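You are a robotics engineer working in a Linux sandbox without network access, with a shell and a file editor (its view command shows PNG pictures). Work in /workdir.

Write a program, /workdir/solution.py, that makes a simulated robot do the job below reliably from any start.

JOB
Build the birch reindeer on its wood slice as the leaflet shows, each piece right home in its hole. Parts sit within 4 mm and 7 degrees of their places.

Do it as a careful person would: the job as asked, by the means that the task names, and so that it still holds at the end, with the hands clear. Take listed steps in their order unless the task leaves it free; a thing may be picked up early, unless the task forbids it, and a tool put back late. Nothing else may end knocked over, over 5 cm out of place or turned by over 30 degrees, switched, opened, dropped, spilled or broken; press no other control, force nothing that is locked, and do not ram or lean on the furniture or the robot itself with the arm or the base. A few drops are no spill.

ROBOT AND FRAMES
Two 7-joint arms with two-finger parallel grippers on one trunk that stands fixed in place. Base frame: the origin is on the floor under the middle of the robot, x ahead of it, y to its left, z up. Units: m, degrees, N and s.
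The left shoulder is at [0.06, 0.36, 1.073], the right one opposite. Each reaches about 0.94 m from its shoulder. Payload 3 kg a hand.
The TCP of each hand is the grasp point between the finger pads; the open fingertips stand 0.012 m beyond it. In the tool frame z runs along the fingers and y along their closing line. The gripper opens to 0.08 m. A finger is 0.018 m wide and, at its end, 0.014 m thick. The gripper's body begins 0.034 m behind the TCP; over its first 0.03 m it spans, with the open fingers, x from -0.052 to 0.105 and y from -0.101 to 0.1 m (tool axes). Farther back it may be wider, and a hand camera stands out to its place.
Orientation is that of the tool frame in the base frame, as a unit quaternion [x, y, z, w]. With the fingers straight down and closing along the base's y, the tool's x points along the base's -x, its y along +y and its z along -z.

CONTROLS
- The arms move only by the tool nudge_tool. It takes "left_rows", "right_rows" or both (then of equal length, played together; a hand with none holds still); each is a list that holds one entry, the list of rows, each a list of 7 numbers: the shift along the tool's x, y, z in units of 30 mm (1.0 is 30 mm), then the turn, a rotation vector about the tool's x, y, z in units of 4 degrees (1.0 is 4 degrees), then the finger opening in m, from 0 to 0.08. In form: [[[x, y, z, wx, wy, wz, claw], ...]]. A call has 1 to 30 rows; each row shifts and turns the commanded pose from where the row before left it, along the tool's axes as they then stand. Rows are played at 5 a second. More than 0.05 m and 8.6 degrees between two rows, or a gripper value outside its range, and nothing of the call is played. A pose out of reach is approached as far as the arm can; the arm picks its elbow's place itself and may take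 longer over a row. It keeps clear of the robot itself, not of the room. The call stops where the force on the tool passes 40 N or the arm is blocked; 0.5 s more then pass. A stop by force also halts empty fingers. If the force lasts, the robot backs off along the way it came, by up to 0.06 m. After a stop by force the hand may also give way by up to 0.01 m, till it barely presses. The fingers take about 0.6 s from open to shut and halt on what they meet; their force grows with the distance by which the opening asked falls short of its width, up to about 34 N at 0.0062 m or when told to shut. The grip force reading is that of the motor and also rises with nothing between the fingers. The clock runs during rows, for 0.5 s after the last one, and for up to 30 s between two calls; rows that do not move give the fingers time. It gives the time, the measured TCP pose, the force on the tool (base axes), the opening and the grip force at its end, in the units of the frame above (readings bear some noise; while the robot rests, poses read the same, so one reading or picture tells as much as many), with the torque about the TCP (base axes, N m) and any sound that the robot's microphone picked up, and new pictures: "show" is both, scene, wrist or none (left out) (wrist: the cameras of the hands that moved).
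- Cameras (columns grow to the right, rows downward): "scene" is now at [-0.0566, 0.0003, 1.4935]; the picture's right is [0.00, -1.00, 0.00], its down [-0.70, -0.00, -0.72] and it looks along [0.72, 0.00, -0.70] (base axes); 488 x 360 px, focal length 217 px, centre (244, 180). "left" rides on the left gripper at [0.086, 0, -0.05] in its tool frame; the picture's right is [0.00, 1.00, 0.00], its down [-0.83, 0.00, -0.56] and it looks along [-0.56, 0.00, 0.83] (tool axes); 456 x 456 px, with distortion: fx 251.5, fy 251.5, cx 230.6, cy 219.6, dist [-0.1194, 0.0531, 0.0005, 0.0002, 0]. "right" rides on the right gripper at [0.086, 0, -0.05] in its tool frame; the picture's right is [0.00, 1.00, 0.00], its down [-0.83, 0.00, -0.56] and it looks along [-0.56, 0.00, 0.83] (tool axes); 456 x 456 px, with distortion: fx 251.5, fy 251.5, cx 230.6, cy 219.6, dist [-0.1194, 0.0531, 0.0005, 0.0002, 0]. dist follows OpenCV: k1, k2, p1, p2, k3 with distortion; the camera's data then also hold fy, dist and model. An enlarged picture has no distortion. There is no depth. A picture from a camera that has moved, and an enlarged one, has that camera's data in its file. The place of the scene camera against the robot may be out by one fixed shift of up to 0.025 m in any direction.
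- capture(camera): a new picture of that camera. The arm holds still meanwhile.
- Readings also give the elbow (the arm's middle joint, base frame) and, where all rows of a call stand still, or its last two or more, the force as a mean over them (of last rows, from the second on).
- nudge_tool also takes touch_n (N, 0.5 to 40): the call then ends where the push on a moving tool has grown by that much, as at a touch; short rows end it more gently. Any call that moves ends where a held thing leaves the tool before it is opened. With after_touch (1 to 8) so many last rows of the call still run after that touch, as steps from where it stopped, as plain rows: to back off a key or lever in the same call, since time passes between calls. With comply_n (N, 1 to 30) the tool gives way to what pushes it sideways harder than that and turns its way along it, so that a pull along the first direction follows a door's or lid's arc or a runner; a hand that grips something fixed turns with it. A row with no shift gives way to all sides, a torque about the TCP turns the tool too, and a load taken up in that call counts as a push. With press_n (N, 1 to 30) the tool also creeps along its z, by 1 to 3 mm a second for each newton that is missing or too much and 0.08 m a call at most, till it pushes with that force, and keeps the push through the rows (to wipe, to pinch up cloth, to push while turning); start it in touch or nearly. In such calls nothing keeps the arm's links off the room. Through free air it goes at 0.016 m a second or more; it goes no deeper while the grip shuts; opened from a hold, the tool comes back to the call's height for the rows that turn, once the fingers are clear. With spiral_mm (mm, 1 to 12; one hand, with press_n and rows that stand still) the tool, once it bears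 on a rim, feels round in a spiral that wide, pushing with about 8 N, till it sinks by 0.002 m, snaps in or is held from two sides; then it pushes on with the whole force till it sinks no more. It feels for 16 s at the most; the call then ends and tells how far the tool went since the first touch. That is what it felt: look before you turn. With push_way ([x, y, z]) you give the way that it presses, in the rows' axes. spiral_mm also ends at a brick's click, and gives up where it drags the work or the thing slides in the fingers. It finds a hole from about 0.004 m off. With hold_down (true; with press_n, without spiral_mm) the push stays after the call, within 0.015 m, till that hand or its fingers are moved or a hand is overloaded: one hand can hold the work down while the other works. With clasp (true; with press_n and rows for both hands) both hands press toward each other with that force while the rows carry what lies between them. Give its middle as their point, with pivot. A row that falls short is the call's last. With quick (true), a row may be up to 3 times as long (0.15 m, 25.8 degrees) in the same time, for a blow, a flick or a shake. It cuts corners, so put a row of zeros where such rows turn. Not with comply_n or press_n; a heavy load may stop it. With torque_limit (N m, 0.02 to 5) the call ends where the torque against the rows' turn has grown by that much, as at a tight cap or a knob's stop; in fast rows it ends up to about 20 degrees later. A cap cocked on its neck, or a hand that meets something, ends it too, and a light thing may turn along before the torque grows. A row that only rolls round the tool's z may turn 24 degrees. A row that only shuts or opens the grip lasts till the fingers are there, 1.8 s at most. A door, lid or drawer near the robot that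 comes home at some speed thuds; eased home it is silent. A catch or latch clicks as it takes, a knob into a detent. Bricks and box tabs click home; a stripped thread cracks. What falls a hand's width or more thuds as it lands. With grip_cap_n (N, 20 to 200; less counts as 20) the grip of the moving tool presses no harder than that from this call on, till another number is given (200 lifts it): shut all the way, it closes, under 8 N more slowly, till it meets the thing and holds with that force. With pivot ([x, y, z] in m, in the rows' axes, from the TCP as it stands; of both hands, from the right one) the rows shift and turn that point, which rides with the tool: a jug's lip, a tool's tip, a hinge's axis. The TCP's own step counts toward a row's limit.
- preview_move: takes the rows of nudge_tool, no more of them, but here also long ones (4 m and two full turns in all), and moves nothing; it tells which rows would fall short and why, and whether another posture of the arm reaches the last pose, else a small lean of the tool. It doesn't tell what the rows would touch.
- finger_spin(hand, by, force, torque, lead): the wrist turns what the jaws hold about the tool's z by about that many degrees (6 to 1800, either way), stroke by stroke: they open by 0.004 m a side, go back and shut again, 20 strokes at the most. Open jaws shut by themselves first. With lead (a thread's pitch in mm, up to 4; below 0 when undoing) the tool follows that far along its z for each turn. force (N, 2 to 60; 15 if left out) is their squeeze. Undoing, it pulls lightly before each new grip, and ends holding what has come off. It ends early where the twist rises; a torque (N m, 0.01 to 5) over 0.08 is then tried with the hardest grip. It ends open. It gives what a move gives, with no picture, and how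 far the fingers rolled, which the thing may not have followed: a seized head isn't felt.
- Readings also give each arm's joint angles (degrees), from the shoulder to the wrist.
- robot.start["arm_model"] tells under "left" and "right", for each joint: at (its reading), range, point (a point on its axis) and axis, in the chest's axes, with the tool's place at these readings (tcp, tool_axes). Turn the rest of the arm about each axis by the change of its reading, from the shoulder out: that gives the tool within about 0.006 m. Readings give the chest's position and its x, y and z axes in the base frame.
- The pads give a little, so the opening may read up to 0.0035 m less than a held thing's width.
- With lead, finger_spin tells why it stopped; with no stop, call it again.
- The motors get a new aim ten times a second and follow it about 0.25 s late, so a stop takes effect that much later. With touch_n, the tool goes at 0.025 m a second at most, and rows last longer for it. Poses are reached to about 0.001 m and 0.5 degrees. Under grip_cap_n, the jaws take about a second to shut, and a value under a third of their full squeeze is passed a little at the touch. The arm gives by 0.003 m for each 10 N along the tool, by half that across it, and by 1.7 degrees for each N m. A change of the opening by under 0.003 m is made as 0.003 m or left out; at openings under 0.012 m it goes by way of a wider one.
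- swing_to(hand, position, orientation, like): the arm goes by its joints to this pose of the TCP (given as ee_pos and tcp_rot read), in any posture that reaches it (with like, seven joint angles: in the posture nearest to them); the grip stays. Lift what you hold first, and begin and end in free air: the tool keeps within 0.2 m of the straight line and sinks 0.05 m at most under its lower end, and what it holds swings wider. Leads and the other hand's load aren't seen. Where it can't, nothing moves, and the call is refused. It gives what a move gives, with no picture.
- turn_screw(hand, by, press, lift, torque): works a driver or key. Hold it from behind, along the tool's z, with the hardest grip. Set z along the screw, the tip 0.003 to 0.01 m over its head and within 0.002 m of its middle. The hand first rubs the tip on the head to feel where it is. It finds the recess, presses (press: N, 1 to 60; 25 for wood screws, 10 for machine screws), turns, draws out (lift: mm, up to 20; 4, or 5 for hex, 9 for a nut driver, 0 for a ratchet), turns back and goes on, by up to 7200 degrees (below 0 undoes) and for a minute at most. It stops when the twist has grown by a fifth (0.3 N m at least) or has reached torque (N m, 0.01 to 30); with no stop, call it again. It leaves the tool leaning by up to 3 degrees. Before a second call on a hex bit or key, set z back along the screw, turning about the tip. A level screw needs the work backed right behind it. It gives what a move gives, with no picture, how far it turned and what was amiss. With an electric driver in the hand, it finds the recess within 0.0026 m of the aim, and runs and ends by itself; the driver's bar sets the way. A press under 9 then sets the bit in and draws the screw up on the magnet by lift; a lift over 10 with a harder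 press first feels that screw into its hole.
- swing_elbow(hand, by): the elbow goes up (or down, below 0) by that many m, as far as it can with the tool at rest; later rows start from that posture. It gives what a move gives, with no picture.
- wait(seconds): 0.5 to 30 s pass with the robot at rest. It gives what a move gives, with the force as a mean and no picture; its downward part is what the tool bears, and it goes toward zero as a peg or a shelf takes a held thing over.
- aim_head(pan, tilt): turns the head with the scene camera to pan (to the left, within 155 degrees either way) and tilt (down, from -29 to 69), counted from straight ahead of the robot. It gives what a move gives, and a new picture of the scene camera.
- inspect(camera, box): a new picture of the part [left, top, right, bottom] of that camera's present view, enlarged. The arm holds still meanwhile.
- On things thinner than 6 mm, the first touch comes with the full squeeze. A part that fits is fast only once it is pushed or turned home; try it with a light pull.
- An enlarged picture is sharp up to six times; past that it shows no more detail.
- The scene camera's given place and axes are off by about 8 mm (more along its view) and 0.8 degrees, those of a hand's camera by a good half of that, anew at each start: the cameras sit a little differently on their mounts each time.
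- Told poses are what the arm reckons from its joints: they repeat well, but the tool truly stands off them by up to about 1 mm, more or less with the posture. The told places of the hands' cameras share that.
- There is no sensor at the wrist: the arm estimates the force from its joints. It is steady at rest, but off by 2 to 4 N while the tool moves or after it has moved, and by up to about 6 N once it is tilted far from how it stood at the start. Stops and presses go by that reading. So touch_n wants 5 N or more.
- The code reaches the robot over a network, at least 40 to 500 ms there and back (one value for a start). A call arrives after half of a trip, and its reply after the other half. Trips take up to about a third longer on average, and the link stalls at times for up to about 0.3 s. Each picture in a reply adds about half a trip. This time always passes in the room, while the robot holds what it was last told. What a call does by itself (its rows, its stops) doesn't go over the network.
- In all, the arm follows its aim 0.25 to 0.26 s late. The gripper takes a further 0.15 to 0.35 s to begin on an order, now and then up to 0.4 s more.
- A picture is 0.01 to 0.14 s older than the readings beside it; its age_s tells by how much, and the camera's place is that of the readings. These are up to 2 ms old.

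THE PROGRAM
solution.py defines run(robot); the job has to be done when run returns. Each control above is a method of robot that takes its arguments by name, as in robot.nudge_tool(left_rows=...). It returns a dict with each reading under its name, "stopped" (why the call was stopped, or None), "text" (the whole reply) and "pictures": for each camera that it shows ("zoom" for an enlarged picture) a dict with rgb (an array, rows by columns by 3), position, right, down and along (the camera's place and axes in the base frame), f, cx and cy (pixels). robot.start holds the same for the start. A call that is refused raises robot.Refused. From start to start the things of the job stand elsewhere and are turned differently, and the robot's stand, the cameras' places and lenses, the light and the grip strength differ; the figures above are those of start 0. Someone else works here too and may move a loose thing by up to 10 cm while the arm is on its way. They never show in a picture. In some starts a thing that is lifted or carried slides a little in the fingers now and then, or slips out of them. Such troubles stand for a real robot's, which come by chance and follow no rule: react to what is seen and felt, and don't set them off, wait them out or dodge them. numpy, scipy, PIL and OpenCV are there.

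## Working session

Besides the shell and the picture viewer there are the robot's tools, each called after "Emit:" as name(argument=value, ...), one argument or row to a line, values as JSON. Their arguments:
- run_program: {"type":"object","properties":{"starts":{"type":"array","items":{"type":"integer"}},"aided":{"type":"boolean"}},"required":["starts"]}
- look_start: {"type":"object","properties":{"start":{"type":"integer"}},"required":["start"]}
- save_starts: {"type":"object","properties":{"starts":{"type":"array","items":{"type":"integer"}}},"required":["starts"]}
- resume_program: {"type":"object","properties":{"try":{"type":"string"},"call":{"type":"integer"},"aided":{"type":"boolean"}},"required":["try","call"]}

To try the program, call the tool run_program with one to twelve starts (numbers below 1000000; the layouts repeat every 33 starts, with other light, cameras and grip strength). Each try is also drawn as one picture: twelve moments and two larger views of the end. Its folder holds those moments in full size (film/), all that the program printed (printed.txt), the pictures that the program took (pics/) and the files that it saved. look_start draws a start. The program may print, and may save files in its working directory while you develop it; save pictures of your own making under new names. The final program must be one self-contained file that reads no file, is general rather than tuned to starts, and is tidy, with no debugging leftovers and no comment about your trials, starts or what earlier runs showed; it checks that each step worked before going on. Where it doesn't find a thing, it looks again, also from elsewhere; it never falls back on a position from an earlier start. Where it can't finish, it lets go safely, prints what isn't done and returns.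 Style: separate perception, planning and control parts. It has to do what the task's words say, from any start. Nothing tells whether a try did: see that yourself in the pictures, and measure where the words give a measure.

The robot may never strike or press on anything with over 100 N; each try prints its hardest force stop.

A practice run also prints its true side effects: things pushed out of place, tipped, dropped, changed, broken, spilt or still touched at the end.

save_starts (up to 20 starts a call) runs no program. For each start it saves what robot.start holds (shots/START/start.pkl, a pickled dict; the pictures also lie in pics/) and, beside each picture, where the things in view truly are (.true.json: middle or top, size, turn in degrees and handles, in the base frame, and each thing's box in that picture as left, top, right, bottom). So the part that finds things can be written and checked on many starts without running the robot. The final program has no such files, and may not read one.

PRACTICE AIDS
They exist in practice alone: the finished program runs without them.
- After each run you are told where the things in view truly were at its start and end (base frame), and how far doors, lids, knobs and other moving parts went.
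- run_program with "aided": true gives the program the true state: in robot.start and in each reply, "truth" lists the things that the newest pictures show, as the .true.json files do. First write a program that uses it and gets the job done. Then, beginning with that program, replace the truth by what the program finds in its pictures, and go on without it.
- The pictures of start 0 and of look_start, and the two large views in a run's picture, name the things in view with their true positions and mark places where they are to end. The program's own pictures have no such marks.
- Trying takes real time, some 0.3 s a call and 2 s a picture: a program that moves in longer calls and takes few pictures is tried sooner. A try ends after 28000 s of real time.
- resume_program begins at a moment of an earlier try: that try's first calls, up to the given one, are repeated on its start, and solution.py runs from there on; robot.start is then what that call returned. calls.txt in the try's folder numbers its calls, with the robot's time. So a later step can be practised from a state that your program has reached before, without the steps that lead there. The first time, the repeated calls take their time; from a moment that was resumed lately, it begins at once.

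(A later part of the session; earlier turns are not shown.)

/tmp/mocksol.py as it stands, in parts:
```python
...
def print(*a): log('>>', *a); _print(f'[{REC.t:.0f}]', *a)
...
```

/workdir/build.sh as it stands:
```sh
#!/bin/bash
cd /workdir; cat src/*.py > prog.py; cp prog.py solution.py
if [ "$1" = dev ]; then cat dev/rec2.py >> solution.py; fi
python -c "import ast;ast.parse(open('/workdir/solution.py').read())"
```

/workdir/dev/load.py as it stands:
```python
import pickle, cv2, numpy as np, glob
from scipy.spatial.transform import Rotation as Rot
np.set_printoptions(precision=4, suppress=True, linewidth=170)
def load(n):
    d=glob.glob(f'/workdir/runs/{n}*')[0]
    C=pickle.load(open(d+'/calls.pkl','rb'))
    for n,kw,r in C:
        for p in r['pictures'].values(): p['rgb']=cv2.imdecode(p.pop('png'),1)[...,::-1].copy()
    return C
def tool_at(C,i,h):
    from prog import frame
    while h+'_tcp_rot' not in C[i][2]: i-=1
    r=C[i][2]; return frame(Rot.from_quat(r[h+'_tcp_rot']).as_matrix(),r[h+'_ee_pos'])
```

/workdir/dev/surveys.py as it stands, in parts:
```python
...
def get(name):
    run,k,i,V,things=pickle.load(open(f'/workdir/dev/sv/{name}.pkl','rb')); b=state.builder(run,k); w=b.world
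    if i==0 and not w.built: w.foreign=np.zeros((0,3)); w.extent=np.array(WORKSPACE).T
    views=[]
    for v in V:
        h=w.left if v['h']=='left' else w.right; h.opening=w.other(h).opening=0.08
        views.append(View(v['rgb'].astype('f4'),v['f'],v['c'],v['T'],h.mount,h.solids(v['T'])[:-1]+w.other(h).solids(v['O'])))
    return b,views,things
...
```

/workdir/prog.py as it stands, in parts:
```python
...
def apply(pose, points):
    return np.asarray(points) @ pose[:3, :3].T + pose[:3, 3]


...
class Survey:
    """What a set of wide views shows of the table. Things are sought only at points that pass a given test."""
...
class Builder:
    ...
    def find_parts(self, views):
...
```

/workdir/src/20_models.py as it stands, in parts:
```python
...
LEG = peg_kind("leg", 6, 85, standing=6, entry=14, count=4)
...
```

```bash
cd /workdir && sed -n 1,110p runs/038_start149/log.txt | cut -c1-200 | grep -v -E "SEATED|check leg|plan_review"
```

```text
   0.0 -- S0 call 0 add leg
   0.0 plan_fetch leg left 16.1 tilt 19 grip [-10.21   0.    10.28] S (14.9s)
1069.5 measure #0 leg STANDING x2 sup 0.75 n256 d [0.7 0.4 1. ] [ 0.   0.1 -0.7] 
1069.5 plan_rescue leg left 18.5 tilt 0 grip [  8.95   0.29 -23.92] R (11.3s)
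1069.5 plan_fetch leg left 18.5 tilt 0 grip [  8.95   0.29 -23.92] R (26.5s)
1104.8 measure #1 leg STANDING x2 sup 0.71 n258 d [-0.3 -0.   1.7] [ 0.3  0.4 -0.1] 
1111.3 home_in miss [-0.01 -0.07  0.35] 0.30 
1112.8 take width 10.6 
1114.8 -- S1 call 25 put_down
1127.2 side_views eye-tip [array([   2., -244.,   94.])] 
1127.2 measure #2 leg LOAD x2 sup 0.20 n177 d [3.6 0.1 1. ] [ 0.1 -6.5  0. ] 
1127.2 measure #3 leg SLID x2 sup 0.39 n158 d [-2.8 -0.1 10.9] [-1.8 12.  -7.3] 
1127.2 measure #4 leg SLID x2 sup 0.45 n132 d [-4.3 -0.1  7.6] [-1.8  3.7 -4.9] 
1127.2 measure #5 leg SLID x2 sup 0.27 n183 d [ 7.9  0.1 -9.2] [ 1.5  0.8 -6.1] 
1127.2 measure #6 leg SLID x2 sup 0.34 n134 d [-0.9 -0.  -0.2] [-0.1 -1.2 -0.2] 
1127.2 measure #7 leg SLID x2 sup 0.27 n180 d [ 7.3 -0.2 -5.3] [ 2.1  7.5 -5.6] 
1127.2 measure #8 leg SLID x2 sup 0.46 n111 d [-6.5  0.3 -0.8] [ 3.5 -4.1  3.8] 
1127.2 measure #9 leg SLID x2 sup 0.27 n105 d [ 6.3 -0.2 -2.2] [ 0.8  1.4 -0.9] 
1127.2 measure #10 leg SLID x2 sup 0.40 n154 d [-2.5 -0.4  2.3] [-1.9 12.7 -6.7] 
1127.2 measure #11 leg SLID x2 sup 0.40 n153 d [-2.4 -0.4 -6.6] [-1.9 12.7 -6.7] 
1139.9    !! 36 ['stopped in row 11 (left hand): the force on the tool passed its limit at 43 N (the readings are from after the stop); the commanded pose is now the measured one']
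1139.9 >> Setback: the left hand was stopped: stopped in row 11 (left hand): the force on the tool passed its limit at 43 N (the readings are from after the stop); the commanded pose is now the measur
1139.9 -- S2 call 36 take_stock
1166.3 find slice[770  52 764]161 
1170.8 measure #12 slice GUIDE x1 sup 0.79 n372 d [0.1 0.2 0. ] [ 0.  -0.  -0.1] 
1178.1 measure #13 slice GUIDE x1 sup 0.80 n410 d [ 0.  -2.  -0.1] [ 0.1 -0.6  0. ] 
1178.1 -- S3 call 58 add leg
1178.1 -- S4 call 58 put_in leg
1178.1 >> Setback: the leg cannot be put in as it is held.
1178.1 -- S5 call 58 take_stock
1210.5 find slice[770  52 764]162 
1214.9 measure #18 slice GUIDE x1 sup 0.79 n375 d [0.1 0.3 0.3] [ 0.1 -0.  -0.1] 
1222.3 measure #19 slice GUIDE x1 sup 0.79 n418 d [-0.2 -2.5 -0.3] [-0.1 -0.5  0.1] 
1222.3 -- S6 call 82 add leg
1222.3 -- S7 call 82 put_in leg
1222.3 >> Setback: the leg cannot be put in as it is held.
1222.3 -- S8 call 82 take_stock
1230.8 -- S9 call 85 put_down
1244.9 side_views eye-tip [array([ 226., -250.,   98.])] 
1244.9 measure #24 leg LOAD x2 sup 0.34 n157 d [-2.8  0.2  1.3] [ 0.5 -2.8  1.4] 
1244.9 measure #25 leg SLID x2 sup 0.31 n145 d [-2.4  0.1  1.4] [ 1.3 -1.   1.5] 
1244.9 measure #26 leg SLID x2 sup 0.33 n147 d [-8.8  0.  -1.6] [  1.6 -15.2   0.5] 
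1244.9 measure #27 leg SLID x2 sup 0.31 n127 d [-1.8  0.1  4.8] [0.2 7.7 1.1] 
1244.9 measure #28 leg SLID x2 sup 0.29 n216 d [-2.6  0.  -3.3] [ -1.4 -19.1  -2.3] 
1244.9 measure #29 leg SLID x2 sup 0.34 n123 d [ 0.2 -0.  -2.3] [0.3 2.7 2. ] 
1244.9 measure #30 leg SLID x2 sup 0.17 n160 d [-0.8  0.1  0.5] [-1.5 -0.9 -0.2] 
1244.9 measure #31 leg SLID x2 sup 0.32 n94 d [-1.7  0.1 -3.6] [-0.1  0.4  1.6] 
1244.9 measure #32 leg SLID x2 sup 0.33 n156 d [-2.7 -0.1 -6.6] [ 0.9 -1.2  1. ] 
1244.9 measure #33 leg SLID x2 sup 0.27 n168 d [ -0.7  -0.1 -16.1] [ 1.5 -1.   1.7] 
1258.8 home_in miss [-0.38 -0.44 -0.07] 0.13 
1260.1 glide at [-0.7 -0.7 -3. ] lag [-0.5 -0.7 -0.3] F [0.6, 0.0, -0.9] w 10.6 
1323.0 find slice[769  52 764]164 
1331.1 measure #34 slice GUIDE x1 sup 0.80 n375 d [-0.3 -0.3 -0.3] [-0.1 -0.  -0. ] 
1338.5 measure #35 slice GUIDE x1 sup 0.75 n416 d [-0.1 -2.5  0.2] [ 0.1 -0.4 -0. ] 
1338.5 find head[617  50 754]119 collar[559 261 747]0 antler block[ 721 -164  760]8 nose[ 814 -170  766]0 tail[ 686 -317  769]0 body[ 589 -226  757]97 leg block[659 257 760]93 neck[769 313 770]0 antle
1338.5 -- S10 call 147 add leg
1338.5 plan_fetch leg right 4.4 tilt 45 grip [-9.74  0.   39.24]  (2.3s)
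1359.6 measure #40 leg STANDING x2 sup 0.76 n264 d [-1.8  0.7  0.4] [-0.2 -0.6 -0.4] 
1366.0 home_in miss [-0.06  0.62  0.58] 0.19 
1367.3 take width 11.0 
1369.3 -- S11 call 161 put_in leg
1369.3 plan_peek [-51.59  18.94  22.11] tilt 44 
1377.6    !! 165 ['stopped in row 5 (right hand): the held thing left the tool; the commanded pose is now the measured one']
1377.6 >> Setback: the leg is no longer in the right hand.
1377.6 -- S12 call 165 take_stock
1447.2 find slice[769  52 764]154 
1455.4 measure #41 slice GUIDE x1 sup 0.80 n406 d [ 0.6 -1.5  0.4] [ 0.3  0.1 -0.1] 
1462.3 measure #42 slice GUIDE x1 sup 0.72 n381 d [-2.6 -1.  -0.1] [ 0.2 -0.4 -0.1] 
1462.3 find head[616  50 754]118 collar[560 261 747]0 antler block[ 720 -165  760]8 nose[ 814 -170  766]0 tail[ 686 -317  769]0 body[ 588 -228  757]97 neck[769 313 770]0 leg block[659 256 760]92 antle
1462.3 -- S13 call 217 add leg
1462.3 plan_rescue leg NONE (2.8s)
1462.3 plan_fetch leg NONE (17.2s)
1505.6 measure #47 leg FALLEN x2 sup 0.25 n248 d [ 3.  -7.2 -0.4] [ 1.1  1.6 -2.7] 
1505.6 >> Setback: the leg is not where it was.
1505.6 -- S14 call 228 take_stock
1568.1 find slice[769  52 764]164 
1576.2 measure #48 slice GUIDE x1 sup 0.79 n369 d [-0.8  1.3 -0.3] [-0.3 -0.   0.3] 
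```

View /workdir/runs/038_start149/film.png

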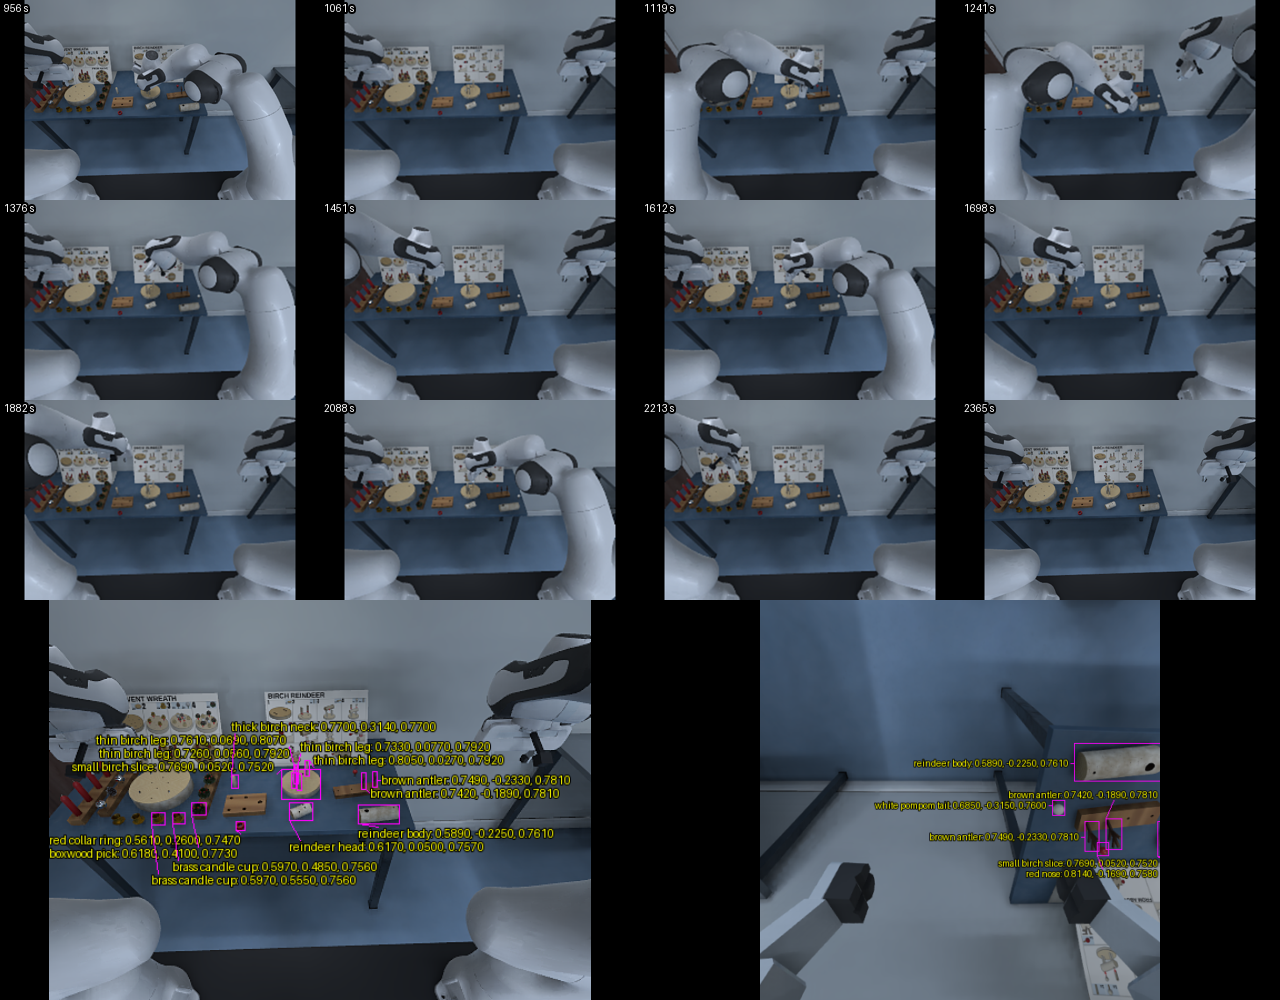

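```bash
cd /workdir && sed -n 60,246p src/30_perception.py
```

```text
    """How far each pixel is of each colour class, judged against the table, which is the bluest thing."""
    image = cv2.GaussianBlur(image, (0, 0), 0.7)
    logs = np.log(image + 4)
    warmth = logs[..., 0] - logs[..., 2]
    warmth = warmth - np.median(warmth[warmth < np.percentile(warmth, 5) + 0.2])
    light = logs.mean(-1)
    dip = cv2.morphologyEx(light, cv2.MORPH_BLACKHAT, cv2.getStructuringElement(cv2.MORPH_ELLIPSE, (27, 27)))
    solid, red = ramp(warmth, 0.16, 0.32), redness(image)
    pale, bark = (solid * (1 - red) * (1 - ramp(warmth, *limits)) for limits in ((0.76, 0.9), (0.59, 0.69)))
    dark = ramp(dip + 0.15 * ramp(warmth, 0.4, 0.7), 0.2, 0.5) * ramp(warmth, 0.1, 0.25) * (1 - red)
    return np.stack([pale, bark, red * solid, dark, solid])


class Template:
    """Points at which a thing in a given rest shows its colour, lacks it, and has dark marks."""

    def __init__(self, kind, rest, colour):
        self.kind, self.rest, self.colour = kind, rest, colour
        low, high = apply(rest, kind.points).min(0), apply(rest, kind.points).max(0)
        floor = 22 * MM if kind in (LEG, ANTLER) and rest is kind.rests[0] else 0.5 * MM
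        box_low = np.maximum(low - 5 * MM, (-1, -1, floor))
        local = apply(inverse(rest), np.random.default_rng(0).uniform(box_low, high + 5 * MM, (40000, 3)))
        depth = kind.distance(local)
        core = kind.solids[0].distance(local) if kind in PINS else depth
        inside, outside = (core < -0.8 * MM) & (core > -4 * MM), (depth > 2 * MM) & (depth < 5 * MM)
        eyes = [apply(inverse(rest) @ turn(Z, a), (400, 0, 900)) for a in range(0, 360, 45)]
        outside &= sum(~hidden(eye, local - unit(eye), kind.solids) for eye in eyes) >= 3
        if kind is COLLAR:
            radial = np.hypot(local[:, 0], local[:, 1])
            inside, outside = inside & (radial > 10 * MM), outside | ((radial < 4 * MM) & (depth < 0))
        self.inside, self.outside = spread(local[inside], 90), spread(local[outside], 90)
        spots = np.array(kind.spots).reshape(-1, 3) * MM
        self.spots = spots[apply(rest, spots)[:, 2] > high[2] - 8 * MM]
        self.anchor = apply(rest, np.array((11, 0, 27)) * MM if kind is ANTLER else np.zeros(3))
        self.round = kind.spins and abs(rest[2, 2]) > 0.99
        self.half_width = 2.5 * MM if kind is ANTLER else (high - low)[:2].min() / 2


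class Survey:
    """What a set of wide views shows of the table. Things are sought only at points that pass a given test."""

    def __init__(self, views, table, worth_a_look):
        self.views, self.table, self.worth_a_look = views, table, worth_a_look
        self.shares = [colour_shares(v.image) for v in views]
        self.blind = [v.covered(v.hand_solids, 12) for v in views]
        self.random = np.random.default_rng(0)

    def without(self, things, margin):
        """The same views, but for the pixels that show these things or lie within a margin of them."""
        rest, solids = copy.copy(self), [s for t in things for s in t.solids]
        rest.blind = [mask | view.covered(solids, margin) for view, mask in zip(self.views, self.blind)]
        return rest

    def sample(self, points, colour):
        """Over the views that show each point: the mean and the least share of a colour, and the least
        share of anything but table. All are nan where no view shows the point."""
        total, count = np.zeros((2,) + points.shape[:-1], np.float32)
        least, solid = np.ones((2,) + points.shape[:-1], np.float32)
        for view, shares, mask in zip(self.views, self.shares, self.blind):
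            pixels, _ = view.project(points)
            seen = view.inside(pixels)
            u, v = (pixels[seen] + 0.5).astype(int).T
            seen[seen] = shown = ~mask[v, u]
            u, v = u[shown], v[shown]
            total[seen] += shares[colour][v, u]
            count[seen] += 1
            least[seen] = np.minimum(least[seen], shares[colour][v, u])
            solid[seen] = np.minimum(solid[seen], shares[NOT_TABLE][v, u])
        return np.where(count > 0, [total / np.maximum(count, 1), least, solid], np.nan)

    def grid(self, spacing, height):
        (x0, x1), (y0, y1) = WORKSPACE
        return np.stack(np.meshgrid(np.arange(x0, x1, spacing), np.arange(y0, y1, spacing), self.table + height,
                                    indexing="ij"), -1)[:, :, 0]

    def score(self, template, poses):
        """How well a thing at each of these poses agrees with the views, from 0 to a little over 1."""
        def at(points):
            return points @ poses[:, :3, :3].transpose(0, 2, 1) + poses[:, None, :3, 3]

        mean, _, solid = self.sample(at(template.inside), template.colour)
        inside = np.nan_to_num(mean * (0.4 + 0.6 * solid), nan=0.3).mean(1)
        outside = np.nan_to_num(self.sample(at(template.outside), template.colour)[1], nan=0.5).mean(1)
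        score = inside * (1 - outside)
        if len(template.spots):
            score *= 0.8 + 0.3 * np.nan_to_num(self.sample(at(template.spots), DARK)[0]).mean(1)
        return score

    def seeds(self, template, level):
        """Poses worth a try: the middles of patches of the right colour and breadth, at all headings."""
        spacing = 2 * MM if template.half_width < 16 * MM else 4 * MM
        grid = self.grid(spacing, level + template.anchor[2])
        mean, _, solid = self.sample(grid, template.colour)
        patch = (mean > 0.55) & (solid > 0.3)
        if template.kind is not ANTLER:
            holes, count = ndimage.label(~patch)
            small = ndimage.sum_labels(~patch, holes, np.arange(count + 1)) * spacing ** 2 < 900 * MM ** 2
            patch |= small[holes]
        breadth = ndimage.distance_transform_edt(patch) * spacing
        ridge = breadth >= ndimage.maximum_filter(breadth, 3) - 0.3 * spacing
        places = grid[ridge & (breadth > 0.5 * template.half_width) & (breadth < 1.4 * template.half_width + 5 * MM)]
        places = places[self.worth_a_look(places)]
        headings = [0] if template.round else range(0, 360, 12) if template.kind.grips else range(0, 180, 6)
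        poses = np.array([turn(Z, a) @ moved(template.rest, -template.anchor) for a in headings])
        poses = np.repeat(poses[None], len(places), 0)
        poses[..., :3, 3] += places[:, None]
        return poses.reshape(-1, 4, 4)

    def polish(self, template, pose, free):
        """Climbs to the best score near a pose; a free thing may also rise and lean."""
        reach = np.array([3 * MM, 3 * MM, 4 * MM * free, 0.15 * free, 0.15 * free, 0.12 * (not template.round)])
        for scale in (1, 1, 0.7, 0.5, 0.3, 0.2) * (1 + free):
            steps = self.random.normal(size=(40, 6)) * reach * scale
            steps[0] = 0
            poses = nudged(pose, steps)
            scores = self.score(template, poses)
            pose = poses[scores.argmax()]
        return scores.max(), pose

    def candidates(self, template, level=0.0, free=False):
        poses = self.seeds(template, level)
        found = []
        if len(poses):
            scores = self.score(template, poses)
            while len(found) < 2 * template.kind.count + 3 and scores.max() > 0.2:
                best = poses[scores.argmax()]
                found.append((*self.polish(template, best, free), template))
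                near = np.linalg.norm(poses[:, :3, 3] - best[:3, 3], axis=1) < 14 * MM
                scores[near & (poses[:, :3, 0] @ best[:3, 0] > 0.5)] = 0
        return found

    def find(self, wanted, known=(), refuted=()):
        """Looks for so many things of each kind, in their usual rests first; they may not overlap known ones. What is
        like a refuted one counts for less, and so does an antler that stands outside its block."""
        things = []

        def missing(kind):
            return wanted[kind] - sum(t.kind is kind for t in things)

        def discounted(score, pose, template):
            thing = Thing(template.kind, pose)
            doubts = sum(t.kind is thing.kind and t.kind.apart(t.pose, pose) < 12 * MM for t in refuted)
            if thing.kind is ANTLER and template.rest is ANTLER.rests[0]:
                doubts += 2 * (not any(t.kind is ANTLER_BLOCK and t.solids[0].distance(thing.tip) < 0 for t in things))
            return score * 0.7 ** doubts, pose, template

        def accept(found, least):
            for score, pose, template in sorted(itertools.starmap(discounted, found), key=lambda f: -f[0]):
                core = apply(pose, template.inside)
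                overlap = max([np.mean(t.kind.distance(apply(inverse(t.pose), core)) < 0) for t in [*known, *things]] + [0])
                if score > least and missing(template.kind) and overlap < 0.2:
                    things.append(Thing(template.kind, template.kind.tidied(pose)))

        usual = [c for kind in wanted if missing(kind) for c in self.candidates(template_of(kind, 0))]
        for least in (0.8, 0.62, 0.62):
            accept(usual, least)
        unexplained = self.without([t for t in [*known, *things] if t.kind.grips], 1)
        fallen = [(score - 0.05, pose, template) for kind in wanted if missing(kind) and kind.grips
                  for rest in range(len(kind.rests)) for level in (0, 22 * MM)
                  for score, pose, template in unexplained.candidates(template_of(kind, rest, level), level, True)
                  if apply(pose, kind.points)[:, 2].min() < self.table + 30 * MM]
        accept(usual + fallen, 0.3)
        return things

    def clutter(self, things):
        """Points over all else that stands on the table, as high as the views leave room for it.
        What stands at the back are the leaflets, and they lean away."""
        rest, grid = self.without(things, 5), self.grid(6 * MM, 0)
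        standing = ndimage.binary_opening(rest.sample(grid + 6 * MM * Z, NOT_TABLE)[1] > 0.4, np.ones((2, 2)))
        depth = np.cumsum(standing & (grid[..., 0] > 0.74), 0) * 6 * MM
        leaning = ndimage.binary_propagation(standing & (grid[..., 0] > 0.85), mask=standing & (grid[..., 0] > 0.8))
        ceiling = np.where(leaning, 20 * MM + depth / np.tan(np.radians(LEAFLET_LEAN)), TALLEST)
        points = [np.zeros((0, 3))]
        for height in np.arange(0.01, TALLEST, 0.01):
            rim = standing & ~ndimage.binary_erosion(standing)
            under = standing.copy()
            standing &= height < ceiling
            standing[standing] = ~(rest.sample(grid[standing] + height * Z, NOT_TABLE)[1] < 0.4)
            points.append(grid[rim | (under & ~standing)] + height * Z)
        return np.concatenate(points + [grid[standing][::3] + TALLEST * Z])


@functools.cache
def template_of(kind, rest, level=0.0):
    """On the slice only its bark tells a pale thing. An antler that lies on the table is no darker than the table."""
    colour = BARK if level and kind.colour == PALE else NOT_TABLE if kind is ANTLER and rest and not level else kind.colour
    return Template(kind, kind.rests[rest], colour)
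```

```bash
cd /workdir && sed -n 1,60p src/35_edges.py; grep -n "^def \|^class " src/35_edges.py; sed -n '/^def measure(/,/^def uncertainty/p' src/35_edges.py
```

```text
# ---------- one thing, by its edges ----------

@dataclass
class Leeway:
    """How far a thing may be from its expected pose: along and about three axes, in mm and degrees."""
    shifts: tuple
    turns: tuple
    axes: np.ndarray = field(default_factory=lambda: np.eye(3))

    @property
    def sigma(self):
        return np.r_[np.array(self.shifts) * MM, np.radians(self.turns)]

    def about(self, pose):
        return Leeway(self.shifts, self.turns, pose[:3, :3])

    def strayed(self, guess, pose):
        turned = Rotation.from_matrix(pose[:3, :3] @ guess[:3, :3].T).as_rotvec()
        return np.r_[(pose[:3, 3] - guess[:3, 3]) @ self.axes, turned @ self.axes]


UNTUNED_LEEWAY = Leeway((6, 6, 5), (0.8, 0.8, 4))
STANDING_LEEWAY = Leeway((5, 5, 0.7), (0.8, 0.8, 6))
FALLEN_LEEWAY = Leeway((5, 5, 2.5), (7, 7, 8))
SHANK_LEEWAY = Leeway((0.4, 0.4, 0.4), (3, 3, 4))
GUIDE_LEEWAY = Leeway((3, 3, 0.4), (0.25, 0.25, 3))
WOBBLE_LEEWAY = Leeway((2.5, 2.5, 1.5), (3, 2, 4))              # of the head on its neck, in its own axes
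LOAD_LEEWAY = Leeway((3, 0.4, 3), (0.8, 5, 1.2))                # in the tool's axes
ROLLED_LEEWAY = Leeway((3, 0.4, 3), (3, 5, 3))                  # of a pin that was taken up lying
SLID_LEEWAY = Leeway((6, 0.4, 6), (2.5, 7, 2.5))
PASSING_LEEWAY = Leeway((0.8, 1.2, 0.8), (0.6, 0.7, 0.8))
SEATED_LEEWAY = Leeway((1.5, 1.5, 4), (1.2, 1.2, 4))            # in the seat's axes
STILL_LEEWAY = Leeway((0.4, 0.4, 0.4), (0.2, 0.2, 0.2))         # of what has not moved
ARMS_LEEWAY = Leeway((1.5, 1.5, 1.5), (0.25, 0.25, 0.25))       # between what the two arms reckon


@dataclass
class Sighting:
    pose: np.ndarray
    support: float          # the share of its visible edges that the pictures bear out
    samples: int            # how many edge samples were visible

    @property
    def evidence(self):
        """For choosing between poses that show more and less of a thing."""
        return self.samples * (self.support - 0.4)

    def out_of(self, expected):
        """The same, counted against at least so many samples: slipping out of sight bears nothing out."""
        samples = max(self.samples, expected)
        return Sighting(self.pose, self.support * (self.samples + 4) / (samples + 4), samples)


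class EdgeFinder:
    """Compares the edges of known shapes with one view."""

    def __init__(self, view, blockers):
        self.view = view
6:class Leeway:
40:class Sighting:
56:class EdgeFinder:
153:def pull(rows, reach, strayed, sigma):
164:def fit(finders, kind, pose, guess, leeway):
175:def fit_together(own, errors, subjects):
193:def edge_noise(pixel_size):
197:def likely_poses(finders, kind, guess, leeway, count):
218:def measure(finders, kind, guess, leeway):
230:def measure_turned(finders, kind, guess, leeway, axis):
239:def pin_pose(finders, kind, guess):
248:def measure_loose(finders, thing, ground):
263:def measure_held(finders, thing, tool, leeway):
280:def uncertainty(finders, thing, leeway, point):
291:def calibrate(views, sightings):
def measure(finders, kind, guess, leeway):
    """The best sighting of a thing of this kind near the guess."""
    expected = int(0.75 * sum(len(finder.visible_edge(kind, guess)) for finder in finders))
    starts = [guess] + likely_poses(finders, kind, guess, leeway, 3)
    sightings = [fit(finders, kind, start, guess, leeway).out_of(expected) for start in starts]
    seen = max(sightings, key=lambda s: s.support - 0.004 * kind.apart(s.pose, guess) / MM)
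    if kind.colour == RED:
        red = redness(np.concatenate([finder.colours(kind, seen.pose) for finder in finders]))
        seen.support *= ramp((red.sum() + 1) / (len(red) + 1), 0.15, 0.45)
    return seen


def measure_turned(finders, kind, guess, leeway, axis):
    """The same for a thing that may have been turned by any angle about the z of a frame."""
    seen = measure(finders, kind, guess, leeway)
    if seen.support > 0.55:
        return seen
    others = [measure(finders, kind, axis @ turn(Z, a) @ inverse(axis) @ guess, leeway) for a in range(9, 360, 9)]
    return max([seen] + others, key=lambda s: s.support - 0.0003 * gap(s.pose, guess)[1])


def pin_pose(finders, kind, guess):
    """Finds a pin's ball near a guess, and then the way that its shank points."""
    head = kind.solids[:1]
    centre = measure(finders, Kind(kind.name, kind.colour, head, [], rounded=head, spins=True), guess, FALLEN_LEEWAY).pose[:3, 3]
    turns = kind.rests[:2] + [turn(Z, angle) @ kind.rests[2] for angle in range(0, 360, 6)]
    poses = [frame(rest[:3, :3], centre) for rest in turns]
    return max((fit(finders, kind, pose, pose, SHANK_LEEWAY) for pose in poses), key=lambda s: s.evidence).pose


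def measure_loose(finders, thing, ground):
    """The best sighting of a loose thing that wide views have shown. They may have mistaken its one end for the
    other, and of a pin they show no more than the ball."""
    kind, middle = thing.kind, 17 if thing.kind is ANTLER else 0
    guesses = [pin_pose(finders, kind, thing.pose) if kind in PINS else thing.pose]
    guesses += [] if kind.spins else [thing.pose @ at_mm(middle) @ turn(Z, 180) @ at_mm(-middle)]
    resting = [pose for guess in guesses if (pose := kind.at_rest(guess, ground)) is not None]
    sightings = [measure(finders, kind, pose, STANDING_LEEWAY) for pose in resting]
    if max([s.support for s in sightings], default=0) < 0.65:
        for guess in guesses:
            seen = measure(finders, kind, guess, FALLEN_LEEWAY)
            sightings.append(replace(seen, support=seen.support - 0.06 * bool(resting)))
    return max(sightings, key=lambda s: s.support)


def measure_held(finders, thing, tool, leeway):
    """The best sighting of a thing in a tool's fingers. It takes a view from the side to tell that it has sunk or
    swung there, and only its ends tell that a peg has slid along itself."""
    kind, seen = thing.kind, measure(finders, thing.kind, thing.pose, leeway)
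    if seen.support < (0.6 if len(finders) > 1 else 0.35):
        sinking = unit(tool[2, 1] * tool[:3, 1] - Z)
        guesses = [tool @ turn(Y, angle) @ inverse(tool) @ thing.pose for angle in (0, 15, -15, 30, -30, 45, -45)]
        guesses += [moved(thing.pose, depth * MM * sinking) for depth in (9, 18)]
        slid = max((measure(finders, kind, pose, SLID_LEEWAY.about(tool)) for pose in guesses), key=lambda s: s.evidence)
        seen = slid if slid.support > seen.support + 0.08 and slid.evidence > seen.evidence else seen
    if kind in PEGS:
        guesses = [seen.pose @ at_mm(z=along) for along in range(-30, 31, 3)]
        slid = max((fit(finders, kind, pose, pose, leeway) for pose in guesses), key=lambda s: s.evidence)
        seen = slid if slid.evidence > seen.evidence + 8 else seen
    return seen


def uncertainty(finders, thing, leeway, point):
```

```bash
cd /workdir && export OMP_NUM_THREADS=1 && ./build.sh dev && grep " find head" runs/038_start149/log.txt | grep -o "leg\[[^a-z]*" | tr '\n' ' '; python dev/surveys.py 038 2>&1 | tail -3; cat > /tmp/leg3.py <<'EOF'
import sys,time; sys.path.insert(0,'/workdir/dev')
from surveys import *
cands=[]
_c=Survey.candidates
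def c(s,t,*a):
    r=_c(s,t,*a); cands.extend((x,a) for x in r); return r
Survey.candidates=c
for name in sys.argv[1:]:
    cands.clear()
    b,views,things=get(name); w=b.world; b.find_parts(views)
    print(name,[(t.position*1e3).round() for t in w.loose if t.kind is LEG])
    for (s,p,t),a in sorted([x for x in cands if x[0][2].kind is LEG],key=lambda x:-x[0][0])[:14]:
        print(f'  {s:.2f}',(p[:3,3]*1e3).round(),p[:3,2].round(2),a,t.colour, round((apply(p,LEG.points)[:,2].min()-w.table)*1e3))
EOF
ls dev/sv | grep 038 | head; python /tmp/leg3.py 038_start149_1 038_start149_2
```

```text
leg[548 -16 747]-22! (6.1 leg[ 893 -120  763]-81! (4.7 leg[ 895 -117  757]-90! (4.8 leg[ 893 -138  764]89! (4.9 leg[ 895 -150  762]59! (5.1 leg[ 895 -153  762]68! (5.2 leg[ 892 -150  766]87! (5.0 leg[ 895 -133  755]-79! (4.5 leg[ 895 -157  758]-87! (4.3 ['020_start53_0', '020_start53_1', '020_start53_2', '020_start65_0', '020_start65_1', '020_start65_2', '025_start82_0', '025_start82_1', '025_start82_2', '025_start90_0', '025_start94_0', '025_start94_1', '025_start94_2', '025_start95_0', '028_start70_0', '028_start75_0', '028_start75_1', '028_start79_0', '028_start82_0', '028_start82_1', '028_start82_2', '028_start93_0', '028_start93_1', '028_start93_2', '030_start82_0', '030_start82_1', '030_start82_2', '031_start101_0', '031_start101_1', '031_start101_2', '031_start102_0', '031_start105_0', '031_start106_0', '031_start107_0', '031_start107_1', '031_start115_0', '031_start115_1', '031_start115_2', '031_start115_3', '035_start143_0', '035_start143_1', '035_start144_0', '035_start144_1', '035_start149_0', '035_start149_1', '035_start149_2', '035_start149_4', '038_0', '038_1', '038_2']
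038_0.pkl
038_1.pkl
038_2.pklTraceback (most recent call last):
  File "/tmp/leg3.py", line 10, in <module>
    b,views,things=get(name); w=b.world; b.find_parts(views)
                   ~~~^^^^^^
  File "/workdir/dev/surveys.py", line 25, in get
    run,k,i,V,things=pickle.load(open(f'/workdir/dev/sv/{name}.pkl','rb')); b=state.builder(run,k); w=b.world
                                 ~~~~^^^^^^^^^^^^^^^^^^^^^^^^^^^^^^^^^^^^
FileNotFoundError: [Errno 2] No such file or directory: '/workdir/dev/sv/038_start149_1.pkl'
```

```bash
cd /workdir && export OMP_NUM_THREADS=1 && python /tmp/leg3.py 038_1 038_2; cat dev/vsurvey.py | head -20
```

```text
038_1 [array([ 891., -138.,  772.])]
  0.74 [ 891. -138.  772.] [-0.05 -0.98  0.19] (0.022, True) 1 19
  0.72 [768. 313. 788.] [0. 0. 1.] () 0 6
  0.70 [ 890. -122.  773.] [ 0.07 -0.95 -0.32] (0.022, True) 1 15
  0.69 [ 892. -112.  766.] [-0.03 -1.    0.06] (0.022, True) 1 18
  0.67 [893. -98. 817.] [ 0.01 -0.3   0.95] (0.022, True) 1 36
  0.63 [885. 425. 806.] [-0.11  0.1   0.99] (0.022, True) 1 24
  0.52 [786. 106. 798.] [ 0.06 -0.07  1.  ] (0, True) 0 15
  0.50 [759.  68. 820.] [-0.06 -0.05  1.  ] (0.022, True) 1 38
  0.50 [ 687. -314.  788.] [0. 0. 1.] () 0 6
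  0.48 [789. 110. 788.] [0. 0. 1.] () 0 6
  0.45 [615.  64. 788.] [0. 0. 1.] () 0 6
  0.44 [630.  33. 788.] [0. 0. 1.] () 0 6
  0.43 [624.  46. 788.] [0. 0. 1.] () 0 6
  0.43 [ 751. -234.  788.] [0. 0. 1.] () 0 6
038_2 [array([ 897., -141.,  749.])]
  0.79 [ 897. -141.  749.] [-0.18  0.89  0.43] (0.022, True) 1 -13
  0.73 [ 895. -136.  759.] [ 0.04 -0.99 -0.15] (0.022, True) 1 7
  0.72 [ 891. -106.  770.] [ 0.11 -0.86 -0.51] (0.022, True) 1 5
  0.71 [768. 312. 788.] [0. 0. 1.] () 0 6
  0.71 [922. 421. 808.] [-0.25 -0.38  0.89] (0.022, True) 1 29
  0.69 [882. 420. 806.] [-0.2  -0.27  0.94] (0.022, True) 1 25
  0.69 [ 893. -116.  764.] [-0.06 -0.99  0.14] (0.022, True) 1 13
  0.66 [883. 422. 817.] [-0.1   0.13  0.99] (0.022, True) 1 35
  0.65 [889. -97. 807.] [ 0.35 -0.01  0.94] (0.022, True) 1 26
  0.57 [788. 105. 798.] [ 0.   -0.53  0.85] (0, True) 0 21
  0.53 [760.  67. 816.] [-0.19 -0.05  0.98] (0.022, True) 1 34
  0.52 [726.  97. 789.] [ 0.27 -0.26  0.92] (0, True) 0 9
  0.50 [ 687. -314.  788.] [0. 0. 1.] () 0 6
  0.48 [789. 112. 788.] [0. 0. 1.] () 0 6
from tsurvey import *
import pickle
MO=pickle.load(open('dev/mounts.pkl','rb')); rows=[]
for a in sys.argv[1:]:
    s,k=a.split(':'); name=[r for r in RUNS if r[-2:]==s][0]; V,tr=survey_data(name)
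    S=Survey([mkview(p,T,h,MO[name][h]) for p,T,h in V],0.74); k=int(k); sh=S.shares[k]
    cl=np.clip(sh[PALE][...,None]*[200,200,200]+sh[WOOD][...,None]*[200,120,0]+sh[RED][...,None]*[255,0,0],0,255); cl=cl*(1-sh[DARK][...,None])+sh[DARK][...,None]*[0,255,0]; cl[S.blind[k]]=[0,0,120]
    rows.append(np.vstack([V[k][0]['rgb'],cl.astype('u1')]))
cv2.imwrite('pics/m1.png',cv2.resize(np.hstack(rows),None,fx=0.8,fy=0.8,interpolation=cv2.INTER_AREA)[...,::-1])
```

```bash
cd /workdir && export OMP_NUM_THREADS=1 && grep -n "rests\[" src/*.py | cut -c1-150; sed -n '/^class Solid/,/^def box/p' src/10_geometry.py
```

```text
src/20_models.py:146:        self.firm_rests = self.rests[self.propped:]
src/30_perception.py:79:        floor = 22 * MM if kind in (LEG, ANTLER) and rest is kind.rests[0] else 0.5 * MM
src/30_perception.py:202:            if thing.kind is ANTLER and template.rest is ANTLER.rests[0]:
src/30_perception.py:246:    return Template(kind, kind.rests[rest], colour)
src/35_edges.py:243:    turns = kind.rests[:2] + [turn(Z, angle) @ kind.rests[2] for angle in range(0, 360, 6)]
class Solid:
    """A box, optionally cut round: about one axis (a cylinder) or about its origin (a ball)."""
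    low: np.ndarray
    high: np.ndarray
    pose: np.ndarray = field(default_factory=lambda: np.eye(4))
    round_axes: np.ndarray = None
    radius: float = 0.0

    def at(self, pose):
        return Solid(self.low, self.high, pose @ self.pose, self.round_axes, self.radius)

    def grown(self, margin):
        return Solid(self.low - margin, self.high + margin, self.pose, self.round_axes, self.radius + margin)

    def local(self, points):
        return (points - self.pose[:3, 3]) @ self.pose[:3, :3]

    def distance(self, points):
        """Signed distance of points from the surface, never overrated."""
        p = self.local(points)
        out = np.maximum(self.low - p, p - self.high)
        if self.round_axes is not None:
            radial = np.linalg.norm(p * self.round_axes, axis=-1, keepdims=True) - self.radius
            flat = np.where(self.round_axes > 0, out, -1.0).max(-1, keepdims=True)
            along = np.where(self.round_axes > 0, -1.0, out).max(-1, keepdims=True)
            out = np.concatenate([np.maximum(radial, flat), along], -1)
        return np.linalg.norm(np.maximum(out, 0), axis=-1) + np.minimum(out.max(-1), 0)

    def span(self, origin, directions):
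        """How far along rays from one origin they enter and leave; enter > leave for a miss."""
        o, d = self.local(origin), directions @ self.pose[:3, :3]
        d = np.where(np.abs(d) < 1e-9, 1e-9, d)
        a, b = (self.low - o) / d, (self.high - o) / d
        enter, leave = np.minimum(a, b).max(-1), np.maximum(a, b).min(-1)
        if self.round_axes is not None:
            o, d = o * self.round_axes, d * self.round_axes
            square = (d * d).sum(-1)
            middle = -(d @ o) / square
            half = middle ** 2 - (o @ o - self.radius ** 2) / square
            root = np.sqrt(np.maximum(half, 0))
            enter = np.where(half > 0, np.maximum(enter, middle - root), np.inf)
            leave = np.minimum(leave, middle + root)
        return enter, leave

    def surface(self, spacing):
        """Points spread over the surface."""
        counts = np.ceil((self.high - self.low) / spacing).astype(int) + 1
        ticks = [np.linspace(a, b, n) for a, b, n in zip(self.low, self.high, counts)]
        p = np.stack(np.meshgrid(*ticks, indexing="ij"), -1).reshape(-1, 3)
        p = p[(np.isclose(p, self.low) | np.isclose(p, self.high)).any(1)]
        if self.round_axes is not None:
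            radial = np.linalg.norm(p * self.round_axes, axis=1, keepdims=True)
            p = p * np.where(self.round_axes > 0, np.minimum(1, self.radius / (radial + 1e-9)), 1)
        return apply(self.pose, p)


def box(low, high):
```

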